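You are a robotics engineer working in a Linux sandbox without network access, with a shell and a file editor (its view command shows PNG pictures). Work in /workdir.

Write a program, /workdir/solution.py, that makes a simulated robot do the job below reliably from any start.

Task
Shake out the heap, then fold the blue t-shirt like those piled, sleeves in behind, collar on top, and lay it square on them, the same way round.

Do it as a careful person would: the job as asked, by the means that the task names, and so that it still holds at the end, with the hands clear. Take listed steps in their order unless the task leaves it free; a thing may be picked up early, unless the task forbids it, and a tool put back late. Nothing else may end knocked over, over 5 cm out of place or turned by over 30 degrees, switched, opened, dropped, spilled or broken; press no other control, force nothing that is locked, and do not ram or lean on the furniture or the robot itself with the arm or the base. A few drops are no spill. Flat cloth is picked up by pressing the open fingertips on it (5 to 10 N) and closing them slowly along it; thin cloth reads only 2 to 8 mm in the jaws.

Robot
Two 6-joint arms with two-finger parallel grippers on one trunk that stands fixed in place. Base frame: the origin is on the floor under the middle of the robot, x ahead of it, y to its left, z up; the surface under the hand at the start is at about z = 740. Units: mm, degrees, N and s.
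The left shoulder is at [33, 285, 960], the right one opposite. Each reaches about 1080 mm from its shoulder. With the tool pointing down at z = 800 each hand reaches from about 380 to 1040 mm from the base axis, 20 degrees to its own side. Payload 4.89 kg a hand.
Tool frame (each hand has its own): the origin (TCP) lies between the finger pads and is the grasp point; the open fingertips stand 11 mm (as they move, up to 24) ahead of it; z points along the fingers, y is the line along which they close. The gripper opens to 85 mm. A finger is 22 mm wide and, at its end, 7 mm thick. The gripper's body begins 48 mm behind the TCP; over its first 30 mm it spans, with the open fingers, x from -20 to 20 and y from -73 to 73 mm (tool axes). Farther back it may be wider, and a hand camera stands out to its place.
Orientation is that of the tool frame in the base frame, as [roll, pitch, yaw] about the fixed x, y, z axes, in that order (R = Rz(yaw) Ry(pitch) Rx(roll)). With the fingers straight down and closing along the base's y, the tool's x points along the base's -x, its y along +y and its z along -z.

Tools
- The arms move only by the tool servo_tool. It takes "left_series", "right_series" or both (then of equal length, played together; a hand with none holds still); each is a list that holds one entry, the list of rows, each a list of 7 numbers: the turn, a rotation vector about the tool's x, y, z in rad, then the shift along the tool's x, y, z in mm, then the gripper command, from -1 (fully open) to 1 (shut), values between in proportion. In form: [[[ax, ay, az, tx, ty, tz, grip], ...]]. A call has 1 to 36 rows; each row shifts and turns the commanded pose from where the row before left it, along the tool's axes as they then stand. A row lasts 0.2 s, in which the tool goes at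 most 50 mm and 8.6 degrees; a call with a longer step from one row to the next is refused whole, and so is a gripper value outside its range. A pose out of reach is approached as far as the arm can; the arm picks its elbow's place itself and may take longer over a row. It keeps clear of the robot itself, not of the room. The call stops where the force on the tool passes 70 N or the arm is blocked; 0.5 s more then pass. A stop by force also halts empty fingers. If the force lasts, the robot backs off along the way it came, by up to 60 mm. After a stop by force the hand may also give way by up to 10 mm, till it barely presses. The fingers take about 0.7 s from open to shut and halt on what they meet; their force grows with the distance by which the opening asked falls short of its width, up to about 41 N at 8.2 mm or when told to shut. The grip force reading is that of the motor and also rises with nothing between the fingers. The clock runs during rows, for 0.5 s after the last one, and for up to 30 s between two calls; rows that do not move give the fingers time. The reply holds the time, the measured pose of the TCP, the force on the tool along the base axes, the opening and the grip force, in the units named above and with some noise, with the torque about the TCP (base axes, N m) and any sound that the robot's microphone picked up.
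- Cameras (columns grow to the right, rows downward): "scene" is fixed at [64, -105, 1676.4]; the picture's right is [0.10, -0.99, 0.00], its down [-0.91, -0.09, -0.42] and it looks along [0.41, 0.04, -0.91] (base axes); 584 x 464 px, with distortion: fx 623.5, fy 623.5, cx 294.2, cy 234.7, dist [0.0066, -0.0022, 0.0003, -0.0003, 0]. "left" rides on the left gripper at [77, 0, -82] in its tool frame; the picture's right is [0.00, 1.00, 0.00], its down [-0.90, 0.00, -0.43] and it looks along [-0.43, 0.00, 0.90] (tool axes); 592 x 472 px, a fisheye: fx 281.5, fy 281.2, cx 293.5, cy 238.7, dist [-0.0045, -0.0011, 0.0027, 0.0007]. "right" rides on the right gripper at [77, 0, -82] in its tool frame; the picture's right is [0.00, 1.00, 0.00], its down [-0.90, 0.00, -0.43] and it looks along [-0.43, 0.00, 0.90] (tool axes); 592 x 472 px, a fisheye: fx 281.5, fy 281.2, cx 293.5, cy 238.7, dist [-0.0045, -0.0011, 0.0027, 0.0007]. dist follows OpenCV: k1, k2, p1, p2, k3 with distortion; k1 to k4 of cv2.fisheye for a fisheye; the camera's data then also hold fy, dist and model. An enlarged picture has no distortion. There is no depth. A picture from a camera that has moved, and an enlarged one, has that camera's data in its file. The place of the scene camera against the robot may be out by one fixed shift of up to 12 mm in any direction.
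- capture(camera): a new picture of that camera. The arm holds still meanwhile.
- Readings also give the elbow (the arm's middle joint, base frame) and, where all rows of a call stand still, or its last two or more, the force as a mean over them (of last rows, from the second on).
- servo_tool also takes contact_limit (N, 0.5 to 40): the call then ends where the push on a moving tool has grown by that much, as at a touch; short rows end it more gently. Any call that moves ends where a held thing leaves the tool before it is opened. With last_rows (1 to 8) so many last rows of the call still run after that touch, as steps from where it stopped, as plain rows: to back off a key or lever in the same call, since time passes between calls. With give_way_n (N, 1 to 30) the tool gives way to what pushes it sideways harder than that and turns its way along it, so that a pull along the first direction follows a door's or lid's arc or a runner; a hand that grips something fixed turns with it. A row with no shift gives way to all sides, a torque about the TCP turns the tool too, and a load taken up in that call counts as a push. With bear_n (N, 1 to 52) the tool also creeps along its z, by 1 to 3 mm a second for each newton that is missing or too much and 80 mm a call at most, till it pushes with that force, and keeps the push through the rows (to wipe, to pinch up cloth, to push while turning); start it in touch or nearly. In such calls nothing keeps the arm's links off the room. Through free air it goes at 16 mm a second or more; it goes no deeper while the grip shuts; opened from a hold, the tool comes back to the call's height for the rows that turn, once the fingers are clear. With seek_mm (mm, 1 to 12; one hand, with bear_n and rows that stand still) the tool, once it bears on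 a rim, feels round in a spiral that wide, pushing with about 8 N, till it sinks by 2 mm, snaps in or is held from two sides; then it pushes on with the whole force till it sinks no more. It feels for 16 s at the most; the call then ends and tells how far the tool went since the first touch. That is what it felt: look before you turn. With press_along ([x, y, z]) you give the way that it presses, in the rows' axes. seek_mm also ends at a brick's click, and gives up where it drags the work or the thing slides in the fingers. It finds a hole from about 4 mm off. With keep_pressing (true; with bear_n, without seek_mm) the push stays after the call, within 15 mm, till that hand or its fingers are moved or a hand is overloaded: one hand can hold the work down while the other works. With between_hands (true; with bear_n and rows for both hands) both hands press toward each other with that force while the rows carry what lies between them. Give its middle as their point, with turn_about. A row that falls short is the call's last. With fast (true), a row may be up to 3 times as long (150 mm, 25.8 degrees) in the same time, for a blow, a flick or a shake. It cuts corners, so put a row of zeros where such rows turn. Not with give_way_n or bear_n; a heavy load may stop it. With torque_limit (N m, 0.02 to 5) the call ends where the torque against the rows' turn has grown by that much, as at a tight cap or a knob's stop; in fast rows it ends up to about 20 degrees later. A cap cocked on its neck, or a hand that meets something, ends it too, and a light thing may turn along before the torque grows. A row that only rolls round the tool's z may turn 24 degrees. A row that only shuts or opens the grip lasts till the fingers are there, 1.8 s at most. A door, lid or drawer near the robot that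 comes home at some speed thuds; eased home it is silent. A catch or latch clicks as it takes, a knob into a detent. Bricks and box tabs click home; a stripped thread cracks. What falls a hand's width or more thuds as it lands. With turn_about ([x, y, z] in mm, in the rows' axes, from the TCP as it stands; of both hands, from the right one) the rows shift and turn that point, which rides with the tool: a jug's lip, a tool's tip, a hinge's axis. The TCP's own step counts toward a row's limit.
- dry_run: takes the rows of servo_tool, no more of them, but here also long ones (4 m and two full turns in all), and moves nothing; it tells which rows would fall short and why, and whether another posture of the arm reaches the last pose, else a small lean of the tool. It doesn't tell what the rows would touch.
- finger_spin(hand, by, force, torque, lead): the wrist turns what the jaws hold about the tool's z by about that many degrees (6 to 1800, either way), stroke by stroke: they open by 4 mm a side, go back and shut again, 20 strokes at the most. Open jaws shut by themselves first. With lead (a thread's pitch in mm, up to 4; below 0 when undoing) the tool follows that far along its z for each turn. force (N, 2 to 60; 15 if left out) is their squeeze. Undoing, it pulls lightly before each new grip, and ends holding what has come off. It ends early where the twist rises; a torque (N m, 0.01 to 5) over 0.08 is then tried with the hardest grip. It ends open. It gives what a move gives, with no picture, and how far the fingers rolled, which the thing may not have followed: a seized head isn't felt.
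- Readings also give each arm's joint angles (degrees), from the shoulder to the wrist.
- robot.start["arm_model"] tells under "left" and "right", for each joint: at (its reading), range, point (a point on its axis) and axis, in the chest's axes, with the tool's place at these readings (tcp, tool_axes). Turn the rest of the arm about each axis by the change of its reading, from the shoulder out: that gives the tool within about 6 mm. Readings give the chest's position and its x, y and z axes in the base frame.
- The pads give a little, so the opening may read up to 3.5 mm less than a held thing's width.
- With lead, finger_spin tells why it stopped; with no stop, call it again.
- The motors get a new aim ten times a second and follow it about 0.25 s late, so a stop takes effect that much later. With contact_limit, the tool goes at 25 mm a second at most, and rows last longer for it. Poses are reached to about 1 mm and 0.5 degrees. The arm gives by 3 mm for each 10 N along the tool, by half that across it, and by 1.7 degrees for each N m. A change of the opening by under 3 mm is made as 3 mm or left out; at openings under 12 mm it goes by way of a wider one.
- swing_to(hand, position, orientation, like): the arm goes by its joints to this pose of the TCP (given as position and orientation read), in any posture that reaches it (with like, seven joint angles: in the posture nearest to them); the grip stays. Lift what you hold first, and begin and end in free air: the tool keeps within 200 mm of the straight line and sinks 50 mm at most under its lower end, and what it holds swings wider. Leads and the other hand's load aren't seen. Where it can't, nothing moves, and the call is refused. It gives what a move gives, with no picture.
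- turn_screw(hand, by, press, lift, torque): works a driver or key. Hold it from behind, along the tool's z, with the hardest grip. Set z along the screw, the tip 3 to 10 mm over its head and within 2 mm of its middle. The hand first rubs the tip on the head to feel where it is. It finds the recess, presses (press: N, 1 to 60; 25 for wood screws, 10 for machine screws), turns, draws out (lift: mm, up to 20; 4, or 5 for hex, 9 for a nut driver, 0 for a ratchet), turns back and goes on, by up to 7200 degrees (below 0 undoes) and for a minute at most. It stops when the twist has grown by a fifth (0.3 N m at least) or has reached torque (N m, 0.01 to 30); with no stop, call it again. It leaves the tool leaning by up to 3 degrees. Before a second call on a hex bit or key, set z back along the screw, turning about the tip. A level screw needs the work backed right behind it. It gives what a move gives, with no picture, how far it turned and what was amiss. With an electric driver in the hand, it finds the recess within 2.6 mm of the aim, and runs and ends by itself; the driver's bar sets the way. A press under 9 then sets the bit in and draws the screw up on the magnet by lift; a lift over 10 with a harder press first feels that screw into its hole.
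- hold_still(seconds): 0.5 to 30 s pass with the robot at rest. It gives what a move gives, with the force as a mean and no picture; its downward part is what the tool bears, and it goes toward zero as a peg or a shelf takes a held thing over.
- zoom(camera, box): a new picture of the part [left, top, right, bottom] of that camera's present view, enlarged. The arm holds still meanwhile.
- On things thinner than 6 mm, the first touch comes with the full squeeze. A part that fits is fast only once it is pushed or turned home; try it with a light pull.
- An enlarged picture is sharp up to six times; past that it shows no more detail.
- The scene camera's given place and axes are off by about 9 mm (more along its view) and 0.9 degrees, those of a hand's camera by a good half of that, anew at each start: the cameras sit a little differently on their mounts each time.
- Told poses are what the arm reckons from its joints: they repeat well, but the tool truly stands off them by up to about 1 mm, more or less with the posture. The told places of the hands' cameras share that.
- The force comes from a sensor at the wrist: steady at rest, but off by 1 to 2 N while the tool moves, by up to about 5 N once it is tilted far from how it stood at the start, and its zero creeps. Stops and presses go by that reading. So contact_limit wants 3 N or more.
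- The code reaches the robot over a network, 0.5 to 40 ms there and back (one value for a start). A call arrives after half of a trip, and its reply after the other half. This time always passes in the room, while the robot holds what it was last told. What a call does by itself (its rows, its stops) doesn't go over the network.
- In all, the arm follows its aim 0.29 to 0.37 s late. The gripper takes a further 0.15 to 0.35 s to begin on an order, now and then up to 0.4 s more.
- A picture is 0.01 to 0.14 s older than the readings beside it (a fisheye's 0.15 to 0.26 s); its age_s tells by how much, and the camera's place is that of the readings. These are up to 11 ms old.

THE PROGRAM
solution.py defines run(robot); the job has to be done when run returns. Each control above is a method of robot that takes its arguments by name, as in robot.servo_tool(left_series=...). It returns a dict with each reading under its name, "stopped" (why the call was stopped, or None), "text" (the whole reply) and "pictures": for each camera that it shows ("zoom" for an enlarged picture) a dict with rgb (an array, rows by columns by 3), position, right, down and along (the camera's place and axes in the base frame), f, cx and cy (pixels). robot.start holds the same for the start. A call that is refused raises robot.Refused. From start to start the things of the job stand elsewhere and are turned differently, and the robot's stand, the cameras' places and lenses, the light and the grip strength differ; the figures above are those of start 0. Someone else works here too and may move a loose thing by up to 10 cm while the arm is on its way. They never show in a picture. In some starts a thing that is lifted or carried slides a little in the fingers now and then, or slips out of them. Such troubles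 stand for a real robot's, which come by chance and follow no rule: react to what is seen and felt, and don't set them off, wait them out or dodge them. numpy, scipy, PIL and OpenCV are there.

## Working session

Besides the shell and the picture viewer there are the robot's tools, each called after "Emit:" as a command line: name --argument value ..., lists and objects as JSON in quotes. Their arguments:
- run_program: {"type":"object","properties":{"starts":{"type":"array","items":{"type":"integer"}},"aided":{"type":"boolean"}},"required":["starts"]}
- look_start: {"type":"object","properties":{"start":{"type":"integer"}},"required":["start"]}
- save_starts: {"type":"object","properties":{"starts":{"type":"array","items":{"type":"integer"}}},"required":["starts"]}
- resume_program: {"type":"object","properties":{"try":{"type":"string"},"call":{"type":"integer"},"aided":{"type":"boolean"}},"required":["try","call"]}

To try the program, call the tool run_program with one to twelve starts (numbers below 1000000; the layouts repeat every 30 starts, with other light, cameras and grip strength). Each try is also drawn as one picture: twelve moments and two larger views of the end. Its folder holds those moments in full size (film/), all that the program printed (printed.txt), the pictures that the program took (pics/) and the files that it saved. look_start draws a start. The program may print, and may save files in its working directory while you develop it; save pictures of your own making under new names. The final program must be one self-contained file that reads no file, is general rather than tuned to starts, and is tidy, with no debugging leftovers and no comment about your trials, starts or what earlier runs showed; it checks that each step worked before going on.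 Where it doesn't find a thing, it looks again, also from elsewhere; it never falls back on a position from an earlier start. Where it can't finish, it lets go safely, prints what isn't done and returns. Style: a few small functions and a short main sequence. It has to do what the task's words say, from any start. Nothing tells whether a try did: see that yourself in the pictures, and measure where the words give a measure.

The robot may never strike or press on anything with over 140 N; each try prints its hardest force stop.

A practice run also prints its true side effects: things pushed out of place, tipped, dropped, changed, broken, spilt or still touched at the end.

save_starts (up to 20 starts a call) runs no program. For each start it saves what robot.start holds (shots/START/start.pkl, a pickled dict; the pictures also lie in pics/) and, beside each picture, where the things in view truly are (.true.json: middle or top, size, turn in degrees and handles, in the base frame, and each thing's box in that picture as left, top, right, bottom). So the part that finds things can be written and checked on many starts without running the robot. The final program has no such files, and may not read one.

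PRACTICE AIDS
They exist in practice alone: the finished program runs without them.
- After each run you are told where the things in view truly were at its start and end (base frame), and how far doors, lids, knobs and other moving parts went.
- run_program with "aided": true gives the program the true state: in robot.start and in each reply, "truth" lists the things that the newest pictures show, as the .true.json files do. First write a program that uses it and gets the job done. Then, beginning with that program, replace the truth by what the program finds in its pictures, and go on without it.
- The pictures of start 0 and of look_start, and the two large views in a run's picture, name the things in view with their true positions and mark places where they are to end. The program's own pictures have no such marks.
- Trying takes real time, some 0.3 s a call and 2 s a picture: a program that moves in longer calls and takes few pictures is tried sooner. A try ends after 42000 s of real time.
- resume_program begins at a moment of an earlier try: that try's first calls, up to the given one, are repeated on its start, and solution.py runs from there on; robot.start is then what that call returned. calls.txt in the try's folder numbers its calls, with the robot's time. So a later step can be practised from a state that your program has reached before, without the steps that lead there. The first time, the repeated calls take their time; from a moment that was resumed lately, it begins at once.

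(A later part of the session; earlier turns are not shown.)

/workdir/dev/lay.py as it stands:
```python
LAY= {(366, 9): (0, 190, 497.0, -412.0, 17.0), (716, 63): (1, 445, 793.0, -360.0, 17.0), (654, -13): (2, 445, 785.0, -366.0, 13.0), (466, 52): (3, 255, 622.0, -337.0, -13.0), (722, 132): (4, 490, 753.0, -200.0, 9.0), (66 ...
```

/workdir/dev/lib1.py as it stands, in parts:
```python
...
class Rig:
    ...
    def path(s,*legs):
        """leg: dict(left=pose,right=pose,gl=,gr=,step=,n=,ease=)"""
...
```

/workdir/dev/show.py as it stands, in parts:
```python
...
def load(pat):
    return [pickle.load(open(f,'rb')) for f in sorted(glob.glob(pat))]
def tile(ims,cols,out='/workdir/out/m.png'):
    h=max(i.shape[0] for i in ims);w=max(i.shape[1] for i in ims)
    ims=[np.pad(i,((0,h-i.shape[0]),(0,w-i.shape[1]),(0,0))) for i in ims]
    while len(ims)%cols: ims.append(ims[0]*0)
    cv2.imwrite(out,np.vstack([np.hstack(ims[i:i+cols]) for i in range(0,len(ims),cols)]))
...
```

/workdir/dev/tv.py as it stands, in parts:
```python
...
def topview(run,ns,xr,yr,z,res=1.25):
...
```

```bash
cd /workdir; python - <<'E'
import pickle,glob
for s in (61,69,74,86):
    f=sorted(glob.glob(f'/workdir/runs/030_start{s}/c*_right.pkl'))
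    print(s,[(g[-13:-10],int(t['top_z']),int(t['centre'][2])) for g in f[4:] for t in [pickle.load(open(g,'rb'))['truth']] if t])
E
cat shots/0/*scene*.true.json 2>/dev/null | head -c 2500; ls shots/0 shots/0/pics 2>/dev/null
```

```text
61 [('017', 881, 786), ('023', 816, 765), ('032', 803, 757), ('044', 770, 746), ('053', 768, 744), ('062', 764, 744), ('071', 761, 744), ('078', 770, 747), ('084', 1027, 794), ('088', 783, 751), ('090', 783, 751), ('097', 782, 752), ('101', 842, 802), ('104', 836, 800), ('108', 836, 800), ('110', 836, 800), ('112', 836, 800)]
69 [('017', 881, 786), ('023', 807, 761), ('031', 779, 753), ('043', 772, 747), ('052', 767, 744), ('062', 765, 744), ('071', 772, 744), ('078', 771, 747), ('084', 1029, 795), ('088', 788, 751), ('090', 788, 751), ('097', 788, 752), ('101', 846, 800), ('104', 826, 799), ('108', 826, 799), ('110', 826, 799), ('112', 826, 799)]
74 [('017', 881, 786), ('023', 817, 763), ('031', 796, 756), ('042', 776, 747), ('054', 772, 745), ('064', 771, 744), ('074', 766, 744), ('083', 765, 744), ('090', 766, 747), ('097', 1029, 796), ('101', 776, 751), ('103', 776, 751), ('112', 783, 751), ('116', 845, 801), ('119', 836, 799), ('123', 835, 799), ('125', 835, 799), ('127', 835, 799)]
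86 [('017', 881, 786), ('023', 802, 759), ('031', 798, 760), ('043', 778, 746), ('054', 772, 745), ('064', 765, 745), ('074', 767, 744), ('083', 767, 744), ('090', 773, 747), ('096', 1028, 796), ('100', 788, 751), ('102', 788, 751), ('109', 789, 752), ('113', 838, 803), ('116', 833, 801), ('120', 833, 801), ('122', 833, 801), ('124', 833, 801)]
shots/0:
pics
start.pkl

shots/0/pics:
000_left.json
000_left.png
000_left.true.json
000_right.json
000_right.png
000_right.true.json
000_scene.json
000_scene.png
000_scene.true.json
```

```bash
cd /workdir; cat dev/vv.py dev/fv.py; python dev/vv.py 4 030_start61:106,110,112 030_start69:106,110,112 030_start74:121,125,127 030_start86:118,122,124 2>&1 | tail -3
```

```text
import sys; sys.path.insert(0,'/workdir/dev')
from show import *
ims=[]
for a in sys.argv[2:]:
    run,ns=a.split(':')
    for n in ns.split(','):
        f=glob.glob(f'/workdir/runs/{run}/c{int(n):03d}_*.pkl')[0]
        d=pickle.load(open(f,'rb')); d['truth']=None
        ims.append(label(raw(d,flip='scene' not in f),run[-2:]+':'+n))
tile(ims,int(sys.argv[1]))
# final view: packet in the pile's true frame.  fv.py run:n ...
import sys; sys.path.insert(0,'/workdir/dev')
from show import *
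from lay import LAY
L={v[0]:v for v in LAY.values()}
def final(run,n,z=795,res=1.,pile=None):
    d=pickle.load(open(glob.glob(f'/workdir/runs/{run}/c{int(n):03d}_*.pkl')[0],'rb'))
    _,_,px,py,ang=L[int(run.split('start')[1])%30]
    if pile: px,py,ang=pile
    a=np.radians(ang); up=np.array([np.cos(a),np.sin(a)]); lf=np.array([-up[1],up[0]])
    U,V=np.meshgrid(np.arange(230,-230,-res),np.arange(200,-200,-res),indexing='ij')
    P=np.dstack([px+U*up[0]+V*lf[0],py+U*up[1]+V*lf[1],0*U+z])
    u,v,_=project(d['pic'],P)
    im=cv2.remap(d['pic']['rgb'][:,:,::-1].copy(),u.astype('f4'),v.astype('f4'),cv2.INTER_CUBIC)
    f=lambda a,b:(int((200-b)/res),int((230-a)/res))
    cv2.rectangle(im,f(186,143),f(-186,-143),(0,255,255),1)
    fn=lambda p:f((p[:2]-[px,py])@up,(p[:2]-[px,py])@lf)
    return label(marks(im,d,fn),run+':'+str(n))
if __name__=='__main__':
    tile([final(*a.split(':')[:2],*map(float,a.split(':')[2:])) for a in sys.argv[1:]],min(4,len(sys.argv)-1))
```

View /workdir/out/m.png

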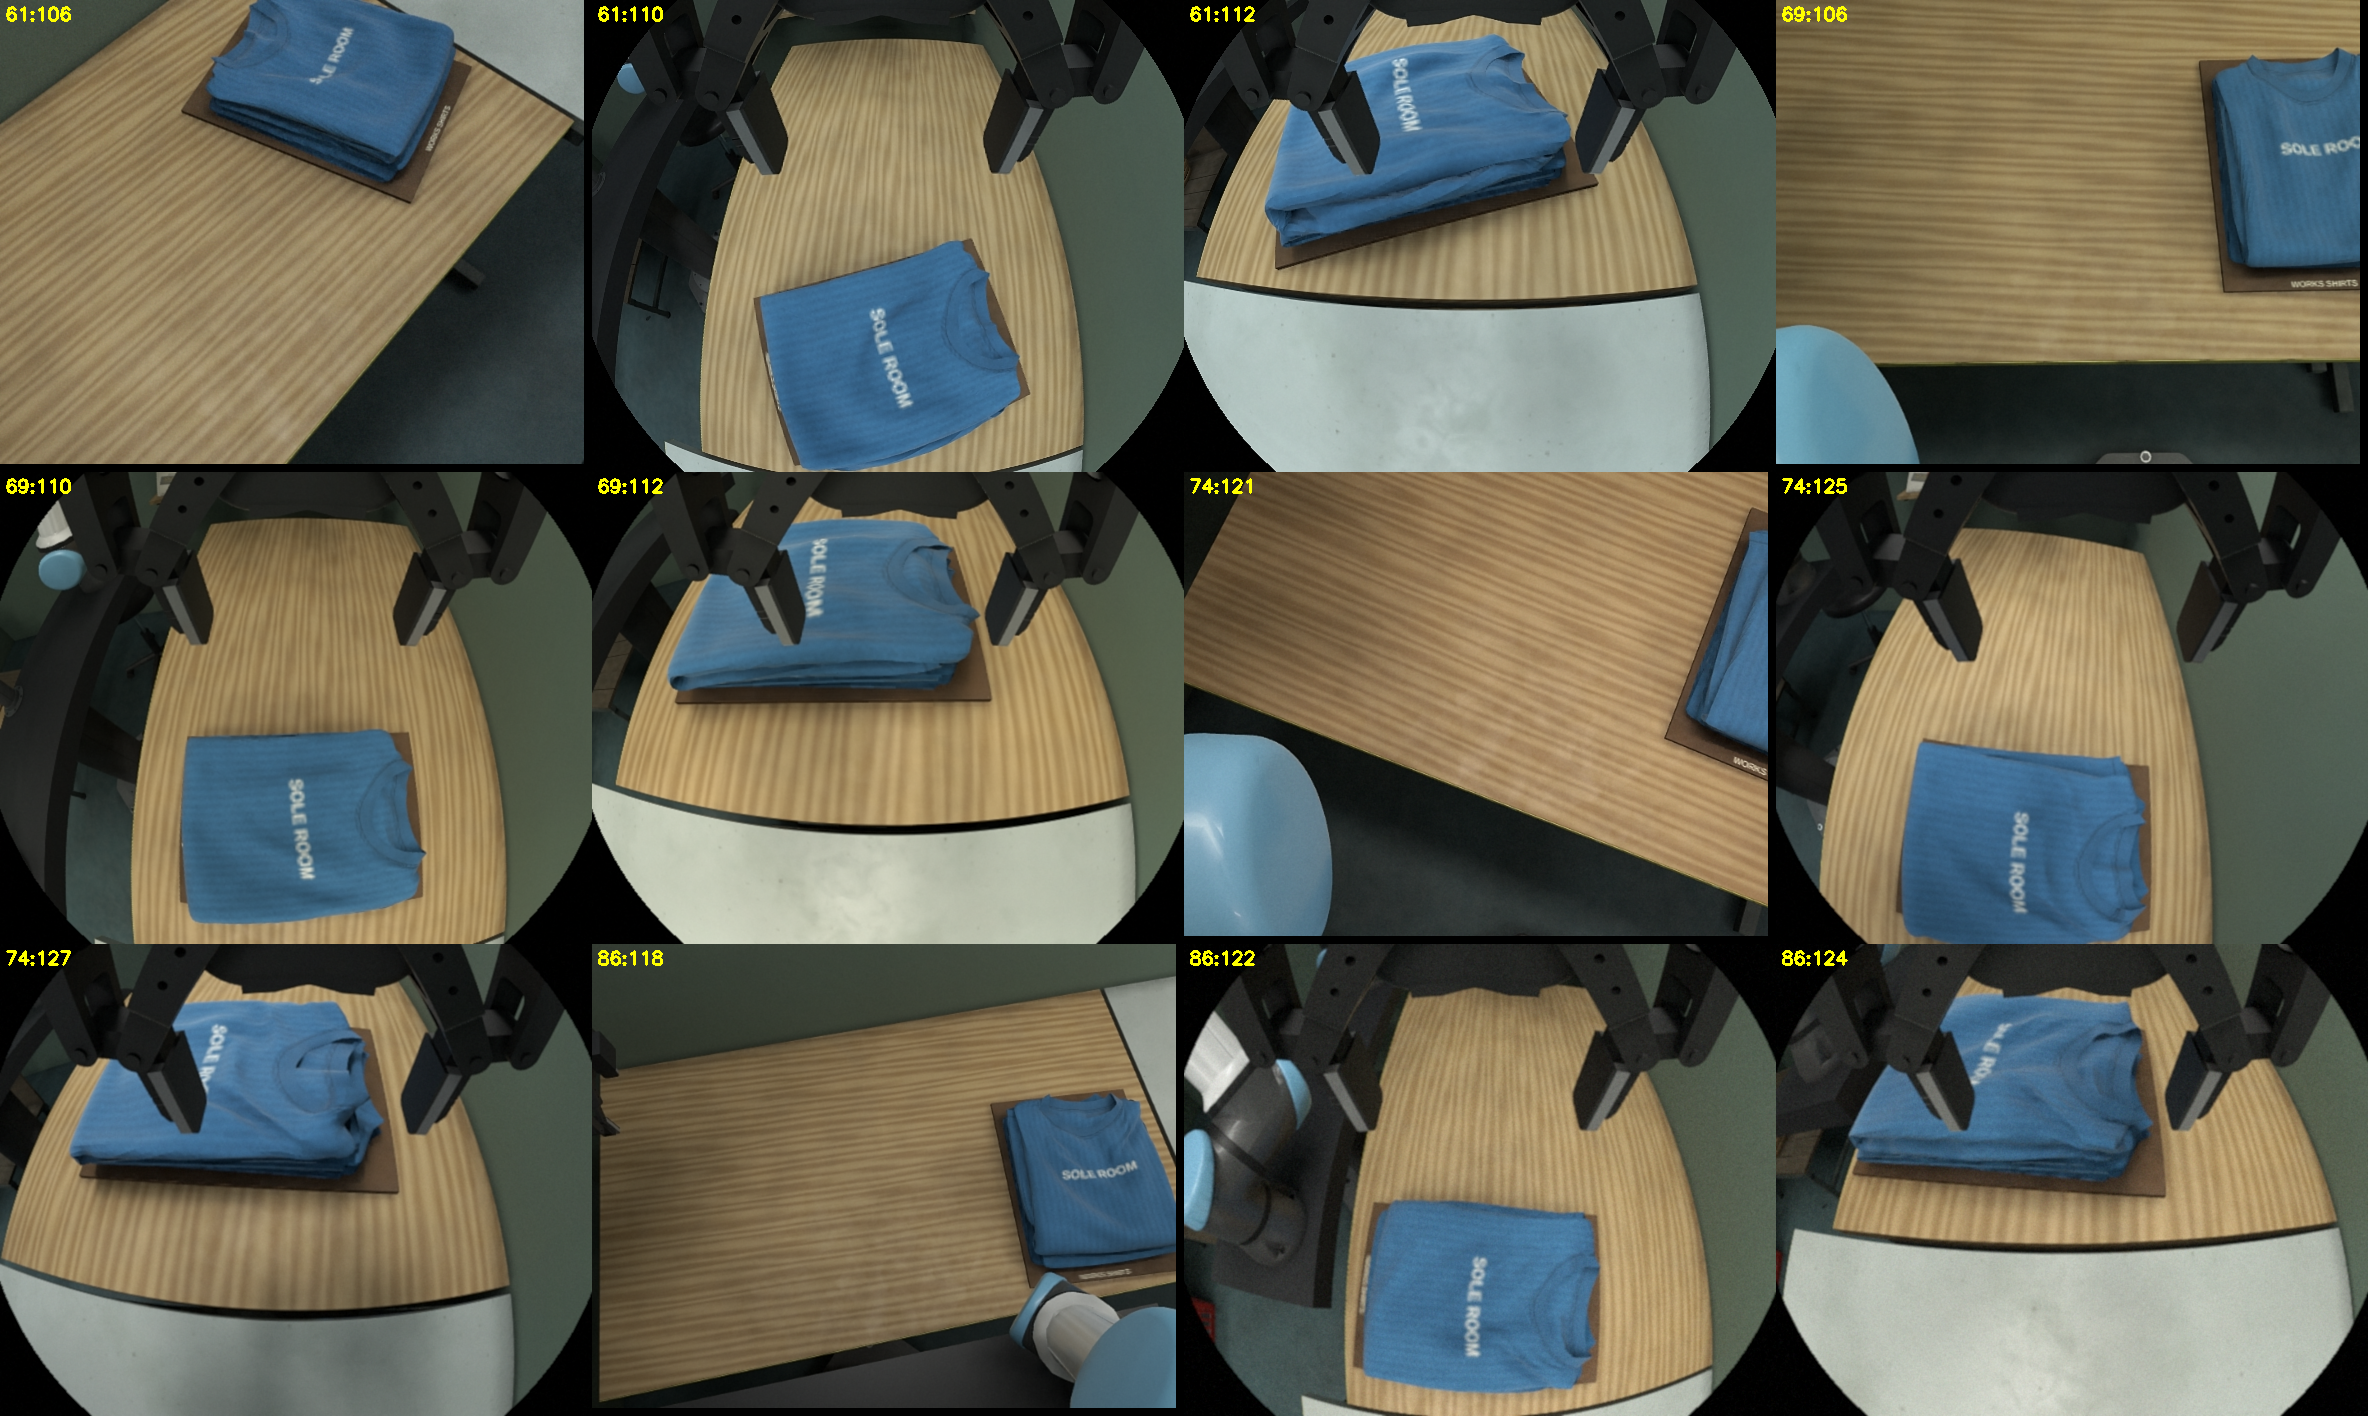

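```bash
cd /workdir; cat shots/0/pics/000_scene.true.json | tr -d ' \n' | head -c 2500
```

```text
{"time_s":0.0,"things":[{"name":"blueworkst-shirt","centre":[366.0,9.0,786.0],"corners":[[273.0,-69.0,808.0],[453.0,-99.0,755.0],[453.0,98.0,745.0],[329.0,130.0,749.0]],"top_z":881.0,"own_corners":[[461.0,-40.0,742.0],[431.0,-19.0,741.0],[466.0,42.0,770.0],[464.0,28.0,744.0]],"lies_open":0.13,"neck":[309.0,35.0,819.0],"box":[149,235,315,372]},{"name":"foldedbluet-shirt","centre":[497.0,-412.0,777.0],"size":[286.0,372.0,20.0],"yaw":-73.0,"tilt":0,"foot_top_z":[768.0,787.0],"box":[406,144,593,368]},{"name":"foldedbluet-shirt","centre":[508.0,-404.0,757.0],"size":[286.0,372.0,20.0],"yaw":-75.0,"tilt":0,"foot_top_z":[744.0,770.0],"box":[402,158,469,365]},{"name":"shirtboard","centre":[492.0,-410.0,744.0],"size":[300.0,405.0,8.0],"yaw":-74.0,"tilt":0,"foot_top_z":[740.0,748.0],"box":[385,134,593,398]}]}
```

```bash
cd /workdir; python - <<'E'
import pickle,glob,sys,numpy as np
sys.path.insert(0,'dev')
from lay import LAY
np.set_printoptions(precision=0,suppress=True,linewidth=200)
L={v[0]:v for v in LAY.values()}
for s in (61,69,74,86):
    f=sorted(glob.glob(f'/workdir/runs/030_start{s}/c*_right.pkl'))
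    t=pickle.load(open(f[-1],'rb'))['truth']
    _,_,px,py,ang=L[s%30]; a=np.radians(ang); R=np.array([[np.cos(a),-np.sin(a)],[np.sin(a),np.cos(a)]])
    g=lambda p:np.c_[(np.atleast_2d(p)[:,:2]-[px,py])@R,np.atleast_2d(p)[:,2]]
    print(s,ang,'corners',g(t['corners']).round().tolist(),'neck',g(t['neck']),'centre',g(t['centre']),'own',g(t['own_corners']).round().tolist())
E
for s in 61 69 74 86; do echo == $s; grep -v 'cap\|stretch' runs/030_start$s/log.txt | sed -n '/far side.\] ext/,$p' | cut -c1-210; done
```

```text
61 17.0 corners [[-161.0, 134.0, 814.0], [-155.0, -139.0, 796.0], [147.0, -124.0, 808.0], [155.0, 131.0, 806.0]] neck [[156.  -3. 789.]] centre [[-16.  -5. 800.]] own [[122.0, 20.0, 797.0], [72.0, -39.0, 796.0], [-7.0, 46.0, 802.0], [44.0, -52.0, 795.0]]
69 2.0 corners [[-178.0, 135.0, 796.0], [-161.0, -151.0, 798.0], [157.0, -126.0, 803.0], [145.0, 136.0, 790.0]] neck [[159.   4. 789.]] centre [[-19.  -3. 799.]] own [[117.0, 71.0, 796.0], [87.0, -112.0, 799.0], [20.0, 55.0, 811.0], [27.0, -54.0, 805.0]]
74 -1.0 corners [[-179.0, 130.0, 812.0], [-173.0, -142.0, 801.0], [135.0, -131.0, 799.0], [129.0, 149.0, 791.0]] neck [[137. -30. 795.]] centre [[-28.  -6. 799.]] own [[131.0, 77.0, 798.0], [116.0, -56.0, 792.0], [-13.0, 53.0, 806.0], [4.0, -66.0, 797.0]]
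86 -3.0 corners [[-165.0, -129.0, 791.0], [148.0, -124.0, 791.0], [160.0, 133.0, 791.0], [-143.0, 150.0, 796.0]] neck [[157. -14. 793.]] centre [[-13.   2. 801.]] own [[145.0, 76.0, 796.0], [76.0, -56.0, 799.0], [-13.0, 46.0, 798.0], [21.0, -39.0, 792.0]]
== 61
=== look ['survey', 'heap', 'tip', 'ends', 'side', 'side', 'near side', 'far side'] extent 719.81 area 179832
strip [607.1 558.4] 88.29 len 684.18 w [275.4 263.3] bulge 4.08 skew 2.87 letters 0
neat True
half {'left': array([ 688.7, -112.6]), 'right': array([ 485.5, -108.5])}
#79 rows 10 t=159.9 (+2.7) real 25 |l [ 692 -114  781] F[-0.4  0.2 -0.6] w46.3 |r [ 483 -110  780] F[-0.1  1.2  0.6] w46.3 
#80 rows 3 t=161.2 (+1.3) real 50 |l [ 691 -114  764] F[-1.   2.   3.5] w46.8 |r [ 484 -109  764] F[-0.6  0.1  3.5] w46.3 
press left 738.2 4.1 right 738.2 2.9
#81 rows 9 t=164.2 (+3.0) real 156 |l [691 -92 767] F[-0.6 -1.7  7.1] w7.2 |r [485 -87 767] F[ 0.5 -1.1 11.5] w6.7 
#82 rows 9 t=167.5 (+3.3) real 129 |l [ 696  -52 1027] F[-0.7  1.4 -0.5] w5.5 |r [ 482  -48 1027] F[ 0.7 -0.3 -0.6] w4.8 
collar due [600.  320.1] held 646.18 hang 268.18
collar seen [600.2 326.2]
#85 rows 10 t=170.5 (+3.0) real 111 |l [703 224 783] F[-1.2 -0.6  0.5] w6.0 |r [491 227 781] F[0.8 0.1 1.1] w5.3 
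#86 rows 13 t=174.7 (+4.2) real 97 |l [ 756  396 1104] F[-0.3  0.2  0.5] w85.2 |r [ 732   -2 1104] F[0.2 0.9 0. ] w85.2 
440.0 1152.0 606.0 [ 788.4 -361.4] 17.23 -173.39
=== look ['survey', 'heap', 'tip', 'ends', 'side', 'side', 'near side', 'far side', 'half'] extent 441.56 area 103380
#89 rows 14 t=179.2 (+4.5) real 13 |l [ 599   66 1123] F[-0.9 -0.2 -0.8] w85.2 |r [ 790 -437 1125] F[0.9 0.6 0.5] w85.2 
strip [615.8 330.6] 87.25 len 369.1 w [280.3 281.1] bulge 2.46 skew 2.2 letters 0
neat True
pins {'left': array([729.7, 280.4]), 'right': array([497.7, 291.6])} hem 67.19 inner 83.19 bite 77.19
#92 rows 4 t=181.9 (+2.7) real 7 |l [ 769  319 1016] F[ 0.1  1.3 -1. ] w85.2 
#93 rows 13 t=186.0 (+4.1) real 12 |l [731 281 784] F[ 0.   0.4 -0.9] w77.3 |r [498 291 784] F[0.6 0.7 0.5] w77.3 
#94 rows 3 t=187.3 (+1.3) real 46 |l [730 282 757] F[-0.3  0.3  2.1] w78.0 |r [497 294 758] F[ 0.  -0.4  5.9] w78.5 
press left 731.9 3.0 right 731.9 5.4
#95 rows 14 t=190.7 (+3.4) real 225 |l [729 247 769] F[-0.8  1.9  3.4] w7.9 |r [496 260 771] F[ 1.1  3.6 10.3] w7.9 
snap pinched
pile [ 788.8 -361.3] 17.4 358.08 282.25
#98 rows 17 t=194.8 (+4.1) real 210 |l [ 505 -320 1136] F[ 0.3 -0.7 -2. ] w6.7 |r [ 586 -553 1133] F[-0.2  1.6 -0.2] w6.5 
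#99 rows 18 t=199.0 (+4.2) real 203 |l [ 844 -211  831] F[ 0.6 -1.9 -0.4] w7.2 |r [ 924 -441  834] F[-0.5  0.8  2.1] w6.5 
snap landed
#102 rows 4 t=201.2 (+2.2) real 92 |l [ 883 -185  830] F[ 1.4 -0.9 -0.6] w30.0 |r [ 975 -426  825] F[-1.1  0.4  0.3] w30.5 
snap swept
#105 rows 26 t=207.1 (+5.9) real 64 |l [ 754  395 1105] F[ 0.2  1.3 -1. ] w85.2 |r [ 789 -438 1124] F[-0.5  0.7 -0.1] w84.7 
snap end
topped over 0.0 print 797 721 [-5.4 -0.2] [ 0.6 -1.5]
slope 0.01
#109 rows 10 t=210.0 (+2.9) real 9 |r [ 789 -283 1124] F[0.2 0.6 0.6] w84.7 
snap turned
#111 rows 4 t=212.3 (+2.3) real 6 |r [ 878 -560  934] F[-0.1  1.1 -0.6] w84.7 
snap turned
#113 rows 7 t=215.3 (+3.0) real 8 |l [ 757  395 1104] F[-0.4  0.7 -0.5] w85.2 |r [ 733   -7 1105] F[ 0.9  1.3 -0.2] w84.7 
finished ['survey', 'heap', 'tip', 'ends', 'side', 'side', 'near side', 'far side', 'half', 'pile'] 6539.8
== 69
=== look ['survey', 'heap', 'tip', 'ends', 'side', 'side', 'near side', 'far side'] extent 716.26 area 184472
strip [509.4 660.1] 89.93 len 682.04 w [275.2 276.6] bulge 6.73 skew 1.35 letters 0
neat True
half {'left': array([616.9,  -8.1]), 'right': array([400.3,  -6.8])}
#79 rows 10 t=164.3 (+2.8) real 27 |l [619  -9 783] F[ 0.  -0.4  0.2] w45.9 |r [400  -6 780] F[ 0.5 -0.1  0.6] w45.9 
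#80 rows 3 t=165.6 (+1.3) real 53 |l [619  -9 764] F[-1.2 -0.7  6. ] w46.4 |r [399  -8 764] F[0.9 0.5 4. ] w46.4 
press left 737.9 5.8 right 737.9 3.4
#81 rows 9 t=168.8 (+3.2) real 156 |l [619  12 768] F[-2.1 -2.4 11.8] w4.1 |r [399  15 767] F[-0.6 -1.8 12.8] w3.5 
#82 rows 9 t=171.3 (+2.5) real 110 |l [ 622  -15 1025] F[ 0.  -0.6 -0.3] w3.5 |r [ 396  -16 1024] F[ 0.7  0.5 -0.6] w3.5 
collar due [509.  356.3] held 644.54 hang 266.54
collar seen [509.  361.9]
#85 rows 10 t=174.2 (+2.9) real 114 |l [623 260 783] F[-0.1 -1.   0.8] w3.5 |r [397 260 782] F[ 0.8 -1.4  1.3] w3.5 
#86 rows 13 t=178.1 (+3.9) real 107 |l [ 663  491 1104] F[ 0.4 -0.2 -0.3] w85.3 |r [ 646  109 1104] F[ 0.   0.4 -0.4] w85.3 
350.0 1058.0 702.0 [ 649.  -204.2] 1.74 -60.73
=== look ['survey', 'heap', 'tip', 'ends', 'side', 'side', 'near side', 'far side', 'half'] extent 438.91 area 104692
#89 rows 15 t=182.9 (+4.8) real 8 |l [ 509  114 1125] F[-0.3  0.  -0.2] w85.3 |r [ 650 -280 1124] F[ 0.7  0.3 -0.3] w85.3 
strip [511.9 376.6] 90.5 len 370.24 w [278.4 284.8] bulge 3.94 skew 1.64 letters 0
neat True
pins {'left': array([627.4, 331.8]), 'right': array([397.1, 329.8])} hem 69.48 inner 85.48 bite 79.48
#92 rows 4 t=185.6 (+2.7) real 7 |l [ 667  372 1016] F[ 0.2 -0.1 -0.6] w85.3 
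#93 rows 11 t=188.7 (+3.1) real 21 |l [628 331 785] F[ 0.7 -0.6  0.5] w79.9 |r [394 330 787] F[ 0.4  0.6 -1.1] w80.5 
#94 rows 3 t=190.0 (+1.3) real 50 |l [628 334 757] F[-0.6 -0.5  6.9] w80.7 |r [396 332 758] F[-1.1 -0.4  6.1] w81.3 
press left 731.2 6.4 right 731.2 7.2
#95 rows 15 t=194.4 (+4.4) real 304 |l [630 298 772] F[ 2.3  1.7 11.8] w7.3 |r [397 296 772] F[0.5 3.7 9.2] w8.1 
snap pinched
pile [ 648.8 -202.8] 1.55 351.96 276.49
#98 rows 14 t=198.9 (+4.5) real 234 |l [ 392  -92 1132] F[-0.7 -0.9 -0.4] w6.5 |r [ 396 -327 1137] F[ 0.7  1.3 -1.5] w7.3 
#99 rows 18 t=203.2 (+4.3) real 212 |l [748 -78 833] F[-0.2 -0.9  2.8] w6.5 |r [ 756 -316  835] F[0.3 0.9 1.6] w7.6 
snap landed
#102 rows 4 t=206.1 (+2.9) real 139 |l [805 -79 823] F[0.3 0.2 0.4] w30.5 |r [ 811 -316  823] F[ 0.2 -0.2  0.1] w30.5 
snap swept
#105 rows 23 t=211.4 (+5.3) real 44 |l [ 661  491 1105] F[ 0.4 -0.2  0.2] w85.3 |r [ 647 -281 1123] F[ 0.6 -0.1 -0.5] w84.8 
snap end
topped over 0.0 print 760 727 [-6.  -0.3] [-0.5 -6.5]
slope -0.08
#109 rows 10 t=214.4 (+3.0) real 6 |r [ 649 -126 1125] F[0.  0.1 0.3] w84.8 
snap turned
#111 rows 4 t=216.1 (+1.7) real 6 |r [ 739 -402  934] F[ 0.5  0.4 -0.8] w84.8 
snap turned
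#113 rows 6 t=218.0 (+1.9) real 7 |l [ 664  493 1104] F[-0.2  0.4 -0.2] w85.3 |r [ 644  111 1104] F[-0.5  0.6 -0.2] w84.8 
finished ['survey', 'heap', 'tip', 'ends', 'side', 'side', 'near side', 'far side', 'half', 'pile'] 6599.84
== 74
=== look ['survey', 'heap', 'tip', 'ends', 'ends', 'side', 'side', 'near side', 'far side'] extent 720.67 area 183056
strip [583.  781.3] 91.1 len 683.72 w [269.6 277.9] bulge 7.52 skew 3.73 letters 0
neat True
half {'left': array([704.7, 113.8]), 'right': array([486.8, 111.6])}
#91 rows 10 t=183.4 (+2.8) real 22 |l [706 113 782] F[ 0.1 -0.6  0. ] w46.3 |r [486 111 781] F[-0.6  0.3  0. ] w46.1 
#92 rows 3 t=184.7 (+1.3) real 42 |l [706 113 765] F[-0.1 -1.1  4.9] w46.8 |r [485 110 764] F[-1.7  0.7  2.1] w46.3 
press left 737.9 4.9 right 737.9 2.1
#93 rows 3 t=185.9 (+1.2) real 45 |l [706 113 764] F[-2.1  0.7 11.4] w47.5 |r [486 111 763] F[-4.1  1.  10.5] w47.5 
press left 736.9 11.4 right 736.1 10.5
#94 rows 9 t=188.3 (+2.4) real 101 |l [707 134 768] F[-1.5 -3.  14. ] w4.1 |r [486 131 767] F[-1.  -3.7 15.5] w7.7 
#95 rows 10 t=190.9 (+2.6) real 117 |l [ 709   90 1025] F[-0.5  0.1 -0.5] w4.1 |r [ 483   88 1025] F[-0.5  0.7 -0.1] w6.7 
collar due [589.2 458.2] held 645.72 hang 267.72
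collar seen [588.7 483. ]
#98 rows 10 t=193.9 (+3.0) real 136 |l [707 384 781] F[-0.7 -0.6  0.9] w4.1 |r [477 380 781] F[0.  0.4 0.3] w6.7 
#99 rows 13 t=198.6 (+4.7) real 100 |l [ 751  610 1103] F[ 0.  -0.2  0. ] w85.2 |r [ 536  210 1104] F[-0.7  0.7  0.3] w85.2 
432.0 1150.0 820.0 [ 811.7 -103.8] -1.76 41.15
=== look ['survey', 'heap', 'tip', 'ends', 'ends', 'side', 'side', 'near side', 'far side', 'half'] extent 428.22 area 98728
#102 rows 15 t=203.2 (+4.6) real 13 |l [ 577  214 1122] F[ 0.  -0.2  0. ] w85.2 |r [ 812 -179 1124] F[-0.7  0.4 -0.3] w85.2 
strip [578.7 482.8] 91.0 len 369.04 w [297.6 292.5] bulge 2.48 skew 0.2 letters 0
neat True
pins {'left': array([704.3, 440.4]), 'right': array([454.8, 436.1])} hem 67.09 inner 83.09 bite 77.09
#105 rows 4 t=205.8 (+2.6) real 7 |l [ 743  479 1016] F[ 0.2  0.1 -0.6] w85.2 
#106 rows 12 t=209.7 (+3.9) real 37 |l [705 442 784] F[ 0.  -0.4  0. ] w77.3 |r [443 434 778] F[-0.7  1.8 -0.5] w77.3 
#107 rows 3 t=210.9 (+1.2) real 47 |l [704 442 757] F[0.1 0.5 4.1] w77.5 |r [442 438 758] F[-0.4  1.3  0.4] w77.5 
press left 731.7 4.1 right 737.3 0.9
#108 rows 3 t=212.1 (+1.2) real 50 |l [705 443 756] F[-1.9  0.   9.8] w78.7 |r [442 438 757] F[-0.8  0.   1.9] w77.5 
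press left 730.5 9.8 right 735.2 2.4
#109 rows 3 t=213.4 (+1.3) real 52 |l [704 443 756] F[ 0.5  0.2 11.1] w79.7 |r [442 438 757] F[-0.7  1.   5.3] w78.5 
press left 731.0 11.1 right 733.5 5.8
#110 rows 14 t=217.4 (+4.0) real 171 |l [705 407 768] F[-0.1  3.6 10.8] w8.4 |r [444 402 767] F[-0.7  3.4  4.3] w7.9 
snap pinched
pile [ 811.5 -105.3] -1.64 354.77 279.08
#113 rows 15 t=221.2 (+3.8) real 132 |l [ 559   27 1135] F[ 0.3 -0.3 -0.6] w6.0 |r [ 552 -225 1139] F[-1.2  2.  -1.3] w6.5 
#114 rows 18 t=225.4 (+4.2) real 149 |l [915  21 834] F[-0.7 -0.9  0.7] w6.5 |r [ 912 -234  833] F[-0.7  1.8  2.5] w6.7 
snap landed
#117 rows 4 t=227.5 (+2.1) real 84 |l [967  20 829] F[-0.6 -0.5  0.3] w30.5 |r [ 966 -237  826] F[-1.4  0.7  0.6] w29.5 
snap swept
#120 rows 23 t=232.9 (+5.4) real 45 |l [ 751  611 1102] F[ 0.  -0.7 -0.2] w85.2 |r [ 809 -183 1123] F[-0.3  0.6  0.2] w85.2 
snap end
topped over 0.0 print 799 688 [-5.6  0.2] [-17.2 -23.9]
slope -0.02
#124 rows 10 t=235.9 (+3.0) real 7 |r [ 808  -30 1123] F[-0.6  1.   0. ] w85.2 
snap turned
#126 rows 4 t=238.2 (+2.3) real 6 |r [ 900 -303  934] F[-0.9  0.5 -0.2] w85.2 
snap turned
#128 rows 8 t=241.4 (+3.2) real 8 |l [ 751  611 1102] F[ 0.1 -0.3  0. ] w85.2 |r [ 540  207 1103] F[-0.3  1.4 -0.3] w85.2 
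finished ['survey', 'heap', 'tip', 'ends', 'ends', 'side', 'side', 'near side', 'far side', 'half', 'pile'] 7090.26
== 86
=== look ['survey', 'heap', 'tip', 'ends', 'ends', 'side', 'side', 'near side', 'far side'] extent 716.75 area 183308
strip [456.8 397.5] 88.84 len 680.78 w [269.1 281.9] bulge 4.13 skew 4.52 letters 0
neat True
half {'left': array([ 554.3, -272.4]), 'right': array([ 332.5, -262.9])}
#91 rows 10 t=183.9 (+2.9) real 24 |l [ 558 -272  780] F[-0.4 -0.8  0.4] w46.0 |r [ 339 -263  779] F[-1.7  1.5 -1.7] w46.3 
#92 rows 3 t=185.2 (+1.3) real 46 |l [ 560 -274  766] F[ 1.  -0.8  4.5] w46.3 |r [ 338 -264  765] F[-2.7  1.   4.4] w46.8 
press left 740.0 4.1 right 739.8 6.1
#93 rows 9 t=187.7 (+2.5) real 116 |l [ 560 -253  769] F[-1.  -3.2  9.5] w5.2 |r [ 339 -243  768] F[-1.4 -2.6 10.5] w6.8 
#94 rows 9 t=190.1 (+2.4) real 107 |l [ 563  -54 1023] F[-1.1 -0.1  0.7] w4.7 |r [ 334  -47 1025] F[ 0.6  0.2 -1.2] w4.7 
collar due [455.3 320. ] held 642.28 hang 264.28
collar seen [455.7 340.5]
#97 rows 10 t=193.0 (+2.9) real 123 |l [570 232 783] F[-0.9 -0.8  1.4] w5.2 |r [340 241 783] F[ 1.  -0.8  1.2] w4.7 
#98 rows 13 t=197.0 (+4.0) real 116 |l [ 574  257 1104] F[-0.3  0.   0.8] w85.3 |r [ 574 -203 1103] F[ 0.1  0.4 -0.4] w84.8 
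200.0 900.0 468.0 [ 426.2 -521.3] -3.29 -372.25
=== look ['survey', 'heap', 'tip', 'ends', 'ends', 'side', 'side', 'near side', 'far side', 'half'] extent 423.7 area 101244
#101 rows 13 t=200.4 (+3.4) real 8 |l [ 452   79 1124] F[-0.2  0.   1. ] w85.3 |r [ 426 -598 1124] F[ 0.   1.3 -0.5] w84.8 
strip [470.3 341.5] 86.75 len 364.24 w [284.1 299.8] bulge 3.95 skew 1.15 letters 0
neat True
pins {'left': array([586. , 295.1]), 'right': array([350.2, 308.5])} hem 57.48 inner 73.48 bite 67.48
#104 rows 4 t=202.5 (+2.1) real 6 |l [ 626  335 1012] F[-0.7 -0.1  0.7] w85.3 
#105 rows 14 t=205.9 (+3.4) real 30 |l [586 296 785] F[-0.7 -0.4  1.2] w68.1 |r [347 308 784] F[-0.8  0.3 -1. ] w68.1 
#106 rows 3 t=207.2 (+1.3) real 53 |l [587 297 761] F[-1.9 -0.2  7.5] w68.4 |r [350 311 762] F[-0.7 -1.4  6.1] w68.9 
press left 734.7 6.3 right 734.7 7.1
#107 rows 13 t=210.5 (+3.3) real 183 |l [586 267 771] F[-0.6  3.2 12.5] w8.1 |r [349 282 771] F[ 0.4  4.8 10. ] w6.8 
snap pinched
pile [ 428.7 -520.3] -3.34 352.66 277.41
#110 rows 17 t=214.7 (+4.2) real 161 |l [ 228 -384 1131] F[ 0.4 -4.2 -1.6] w7.3 |r [ 223 -627 1139] F[-4.4  3.7 -3.1] w4.7 
#111 rows 17 t=218.8 (+4.1) real 152 |l [ 544 -399  832] F[-0.5 -0.5  4. ] w7.3 |r [ 537 -644  834] F[-1.   1.2  1.4] w4.7 
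snap landed
#114 rows 4 t=220.7 (+1.9) real 80 |l [ 598 -402  829] F[-0.8 -0.3  2.1] w30.4 |r [ 593 -649  824] F[-0.2  1.1 -0.9] w29.6 
snap swept
#117 rows 23 t=226.1 (+5.4) real 64 |l [ 574  257 1106] F[-0.5 -0.2  0.9] w85.3 |r [ 429 -598 1124] F[-0.2  0.3 -1.6] w85.3 
snap end
topped over 0.0 print 783 698 [-6.  -0.2] [-7.3 -9.2]
slope 0.03
#121 rows 10 t=229.0 (+2.9) real 6 |r [ 429 -443 1124] F[-0.3  1.  -1.1] w85.3 
snap turned
#123 rows 4 t=230.5 (+1.5) real 3 |r [ 518 -719  933] F[ 0.4  1.3 -1.2] w85.3 
snap turned
#125 rows 6 t=232.4 (+1.9) real 6 |l [ 574  257 1106] F[-0.2  0.3  0.7] w85.3 |r [ 573 -199 1100] F[ 0.6  0.6 -0.7] w85.3 
finished ['survey', 'heap', 'tip', 'ends', 'ends', 'side', 'side', 'near side', 'far side', 'half', 'pile'] 7068.68
```

```bash
cd /workdir; python dev/fv.py 030_start61:108:797 030_start69:108:797 030_start74:123:797 030_start86:120:797; cp out/m.png out/a1.png;  cat dev/pk.py | head -30; cat dev/tv.py
```

```text
# enhanced close view of a packet's collar end: pk.py run... (uses the last 'strip' line with len<450 in the log)
import sys,re; sys.path.insert(0,'/workdir/dev')
from show import *
ims=[]
for run in sys.argv[1:]:
    lines=open(f'/workdir/runs/{run}/log.txt').read().split('\n'); found=[]
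    for i,l in enumerate(lines):
        if l.startswith('strip'):
            v=[float(a) for a in re.findall(r'-?\d+\.?\d*',l)]
            if v[3]<450: found.append((int(re.findall(r'#(\d+) cap left',"\n".join(lines[:i]))[-1]),*v[:4]))
    for n,x,y,a,L in found:
        d=pickle.load(open(glob.glob(f'/workdir/runs/{run}/c{n:03d}_*.pkl')[0],'rb'))
        up=np.array([np.cos(np.radians(a)),np.sin(np.radians(a))]); le=np.array([-up[1],up[0]])
        res=0.6
        D,O=np.meshgrid(np.arange(-25,160,res),np.arange(170,-170,-res),indexing='ij')
        pts=np.array([x,y])-D[...,None]*up+O[...,None]*le
        u,v,_=project(d['pic'],np.dstack([pts,np.full(D.shape,748.)]).reshape(-1,3))
        im=cv2.remap(d['pic']['rgb'][:,:,::-1].copy(),u.reshape(D.shape).astype('f4'),v.reshape(D.shape).astype('f4'),cv2.INTER_CUBIC)
        g=im[...,0].astype('f4'); m=np.median(g[150:280,150:400]); blue=im[...,0]>im[...,2]
        e=np.clip(128+(g-m)*5,0,255).astype('u1'); im[blue]=np.dstack([e]*3)[blue]
        for dd in range(0,160,20):
            for o in (-138,-112,-80,0,80,112,138): cv2.drawMarker(im,(int((170-o)/res),int((dd+25)/res)),(0,0,255),0,5)
            cv2.putText(im,str(dd),(0,int((dd+25)/res)+4),0,.4,(255,255,255),1)
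        ims.append(label(im,f'{run} L{L:.0f} H{2*L-671:.0f}'))
tile(ims,3)
# top view from hand pictures with a 50 mm grid:  tv.py run cols x0,x1,y0,y1,z n1+n2 ...
import sys; sys.path.insert(0,'/workdir/dev')
from show import *
def topview(run,ns,xr,yr,z,res=1.25):
    acc=0;W=0
    for n in ns:
        d=pickle.load(open(glob.glob(f'/workdir/runs/{run}/c{int(n):03d}_*.pkl')[0],'rb'))
        im,ok=ortho(d['pic'],z,xr,yr,res)
        X=xr[1]-np.arange(im.shape[0])*res; Y=yr[1]-np.arange(im.shape[1])*res; p=d['pic']['position']
        w=ok*(((X[:,None]-p[0])**2+(Y[None]-p[1])**2+(p[2]-z)**2)/500**2)**-12*np.where(im.max(2)<45,1e-6,1)+1e-30
        acc=acc+im[:,:,::-1]*w[...,None];W=W+w
        if d.get('truth'): T=d
    im=np.ascontiguousarray((acc/W[...,None]).astype('u1'))
    fn=lambda p:((yr[1]-p[1])/res,(xr[1]-p[0])/res)
    for x in range(-(-xr[0]//100)*100,xr[1],100):
        cv2.putText(im,str(x),(0,int((xr[1]-x)/res)),0,.35,(255,255,255),1)
        for y in range(-(-yr[0]//100)*100,yr[1],100):
            u,v=fn((x,y)); cv2.drawMarker(im,(int(u),int(v)),(255,255,255),0,5); cv2.putText(im,str(y),(int(u)-10,im.shape[0]-3),0,.35,(255,255,255),1)
    return label(marks(im,T,fn) if 'T' in dir() else im,ns[-1])
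if __name__=='__main__':
    b=list(map(int,sys.argv[3].split(',')))
    tile([topview(sys.argv[1],a.split('+'),b[:2],b[2:4],b[4]) for a in sys.argv[4:]],int(sys.argv[2]))
```

View /workdir/out/a1.png

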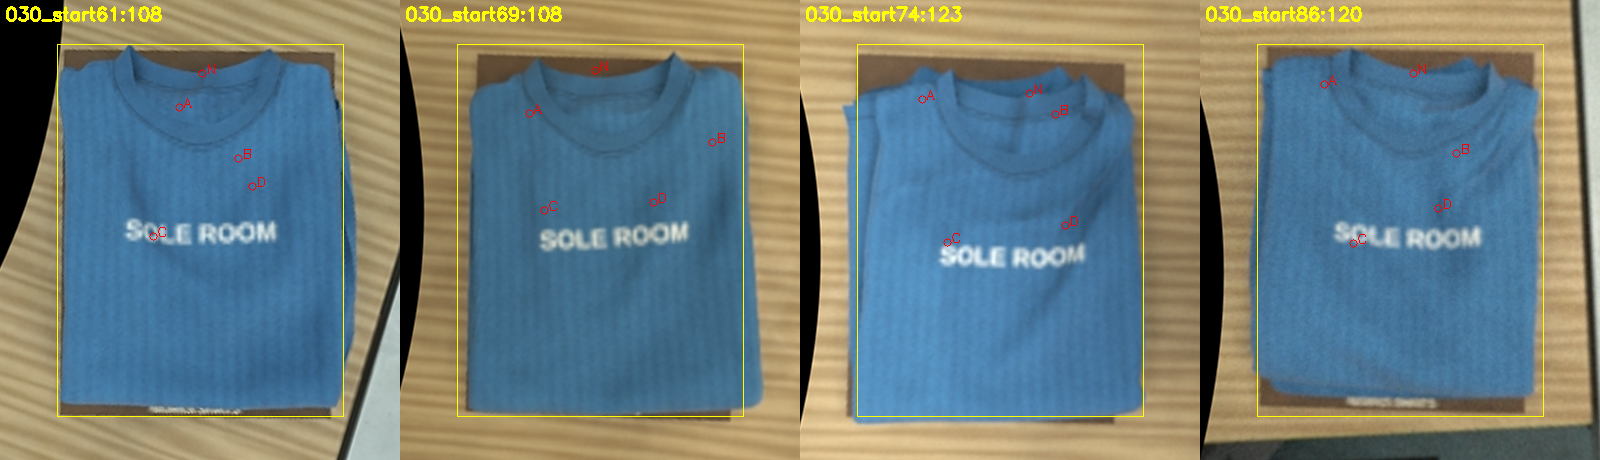

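```bash
cd /workdir; python - <<'E'
import sys; sys.path.insert(0,'dev')
from show import *
from tv import topview
ims=[]
for run,ns,c in (('030_start61',([77,78],[83,84],[91]),(605,606)),('030_start69',([77,78],[83,84],[91]),(510,702)),('030_start74',([89,90],[96,97],[104]),(585,820)),('030_start86',([89,90],[95,96],[103]),(455,468))):
    for n in ns:
        im=topview(run,n,(c[0]-200,c[0]+200),(c[1]-780,c[1]-20),748,1.25)
        ims.append(im)
tile(ims,3)
E
```

```text
(no output)
```

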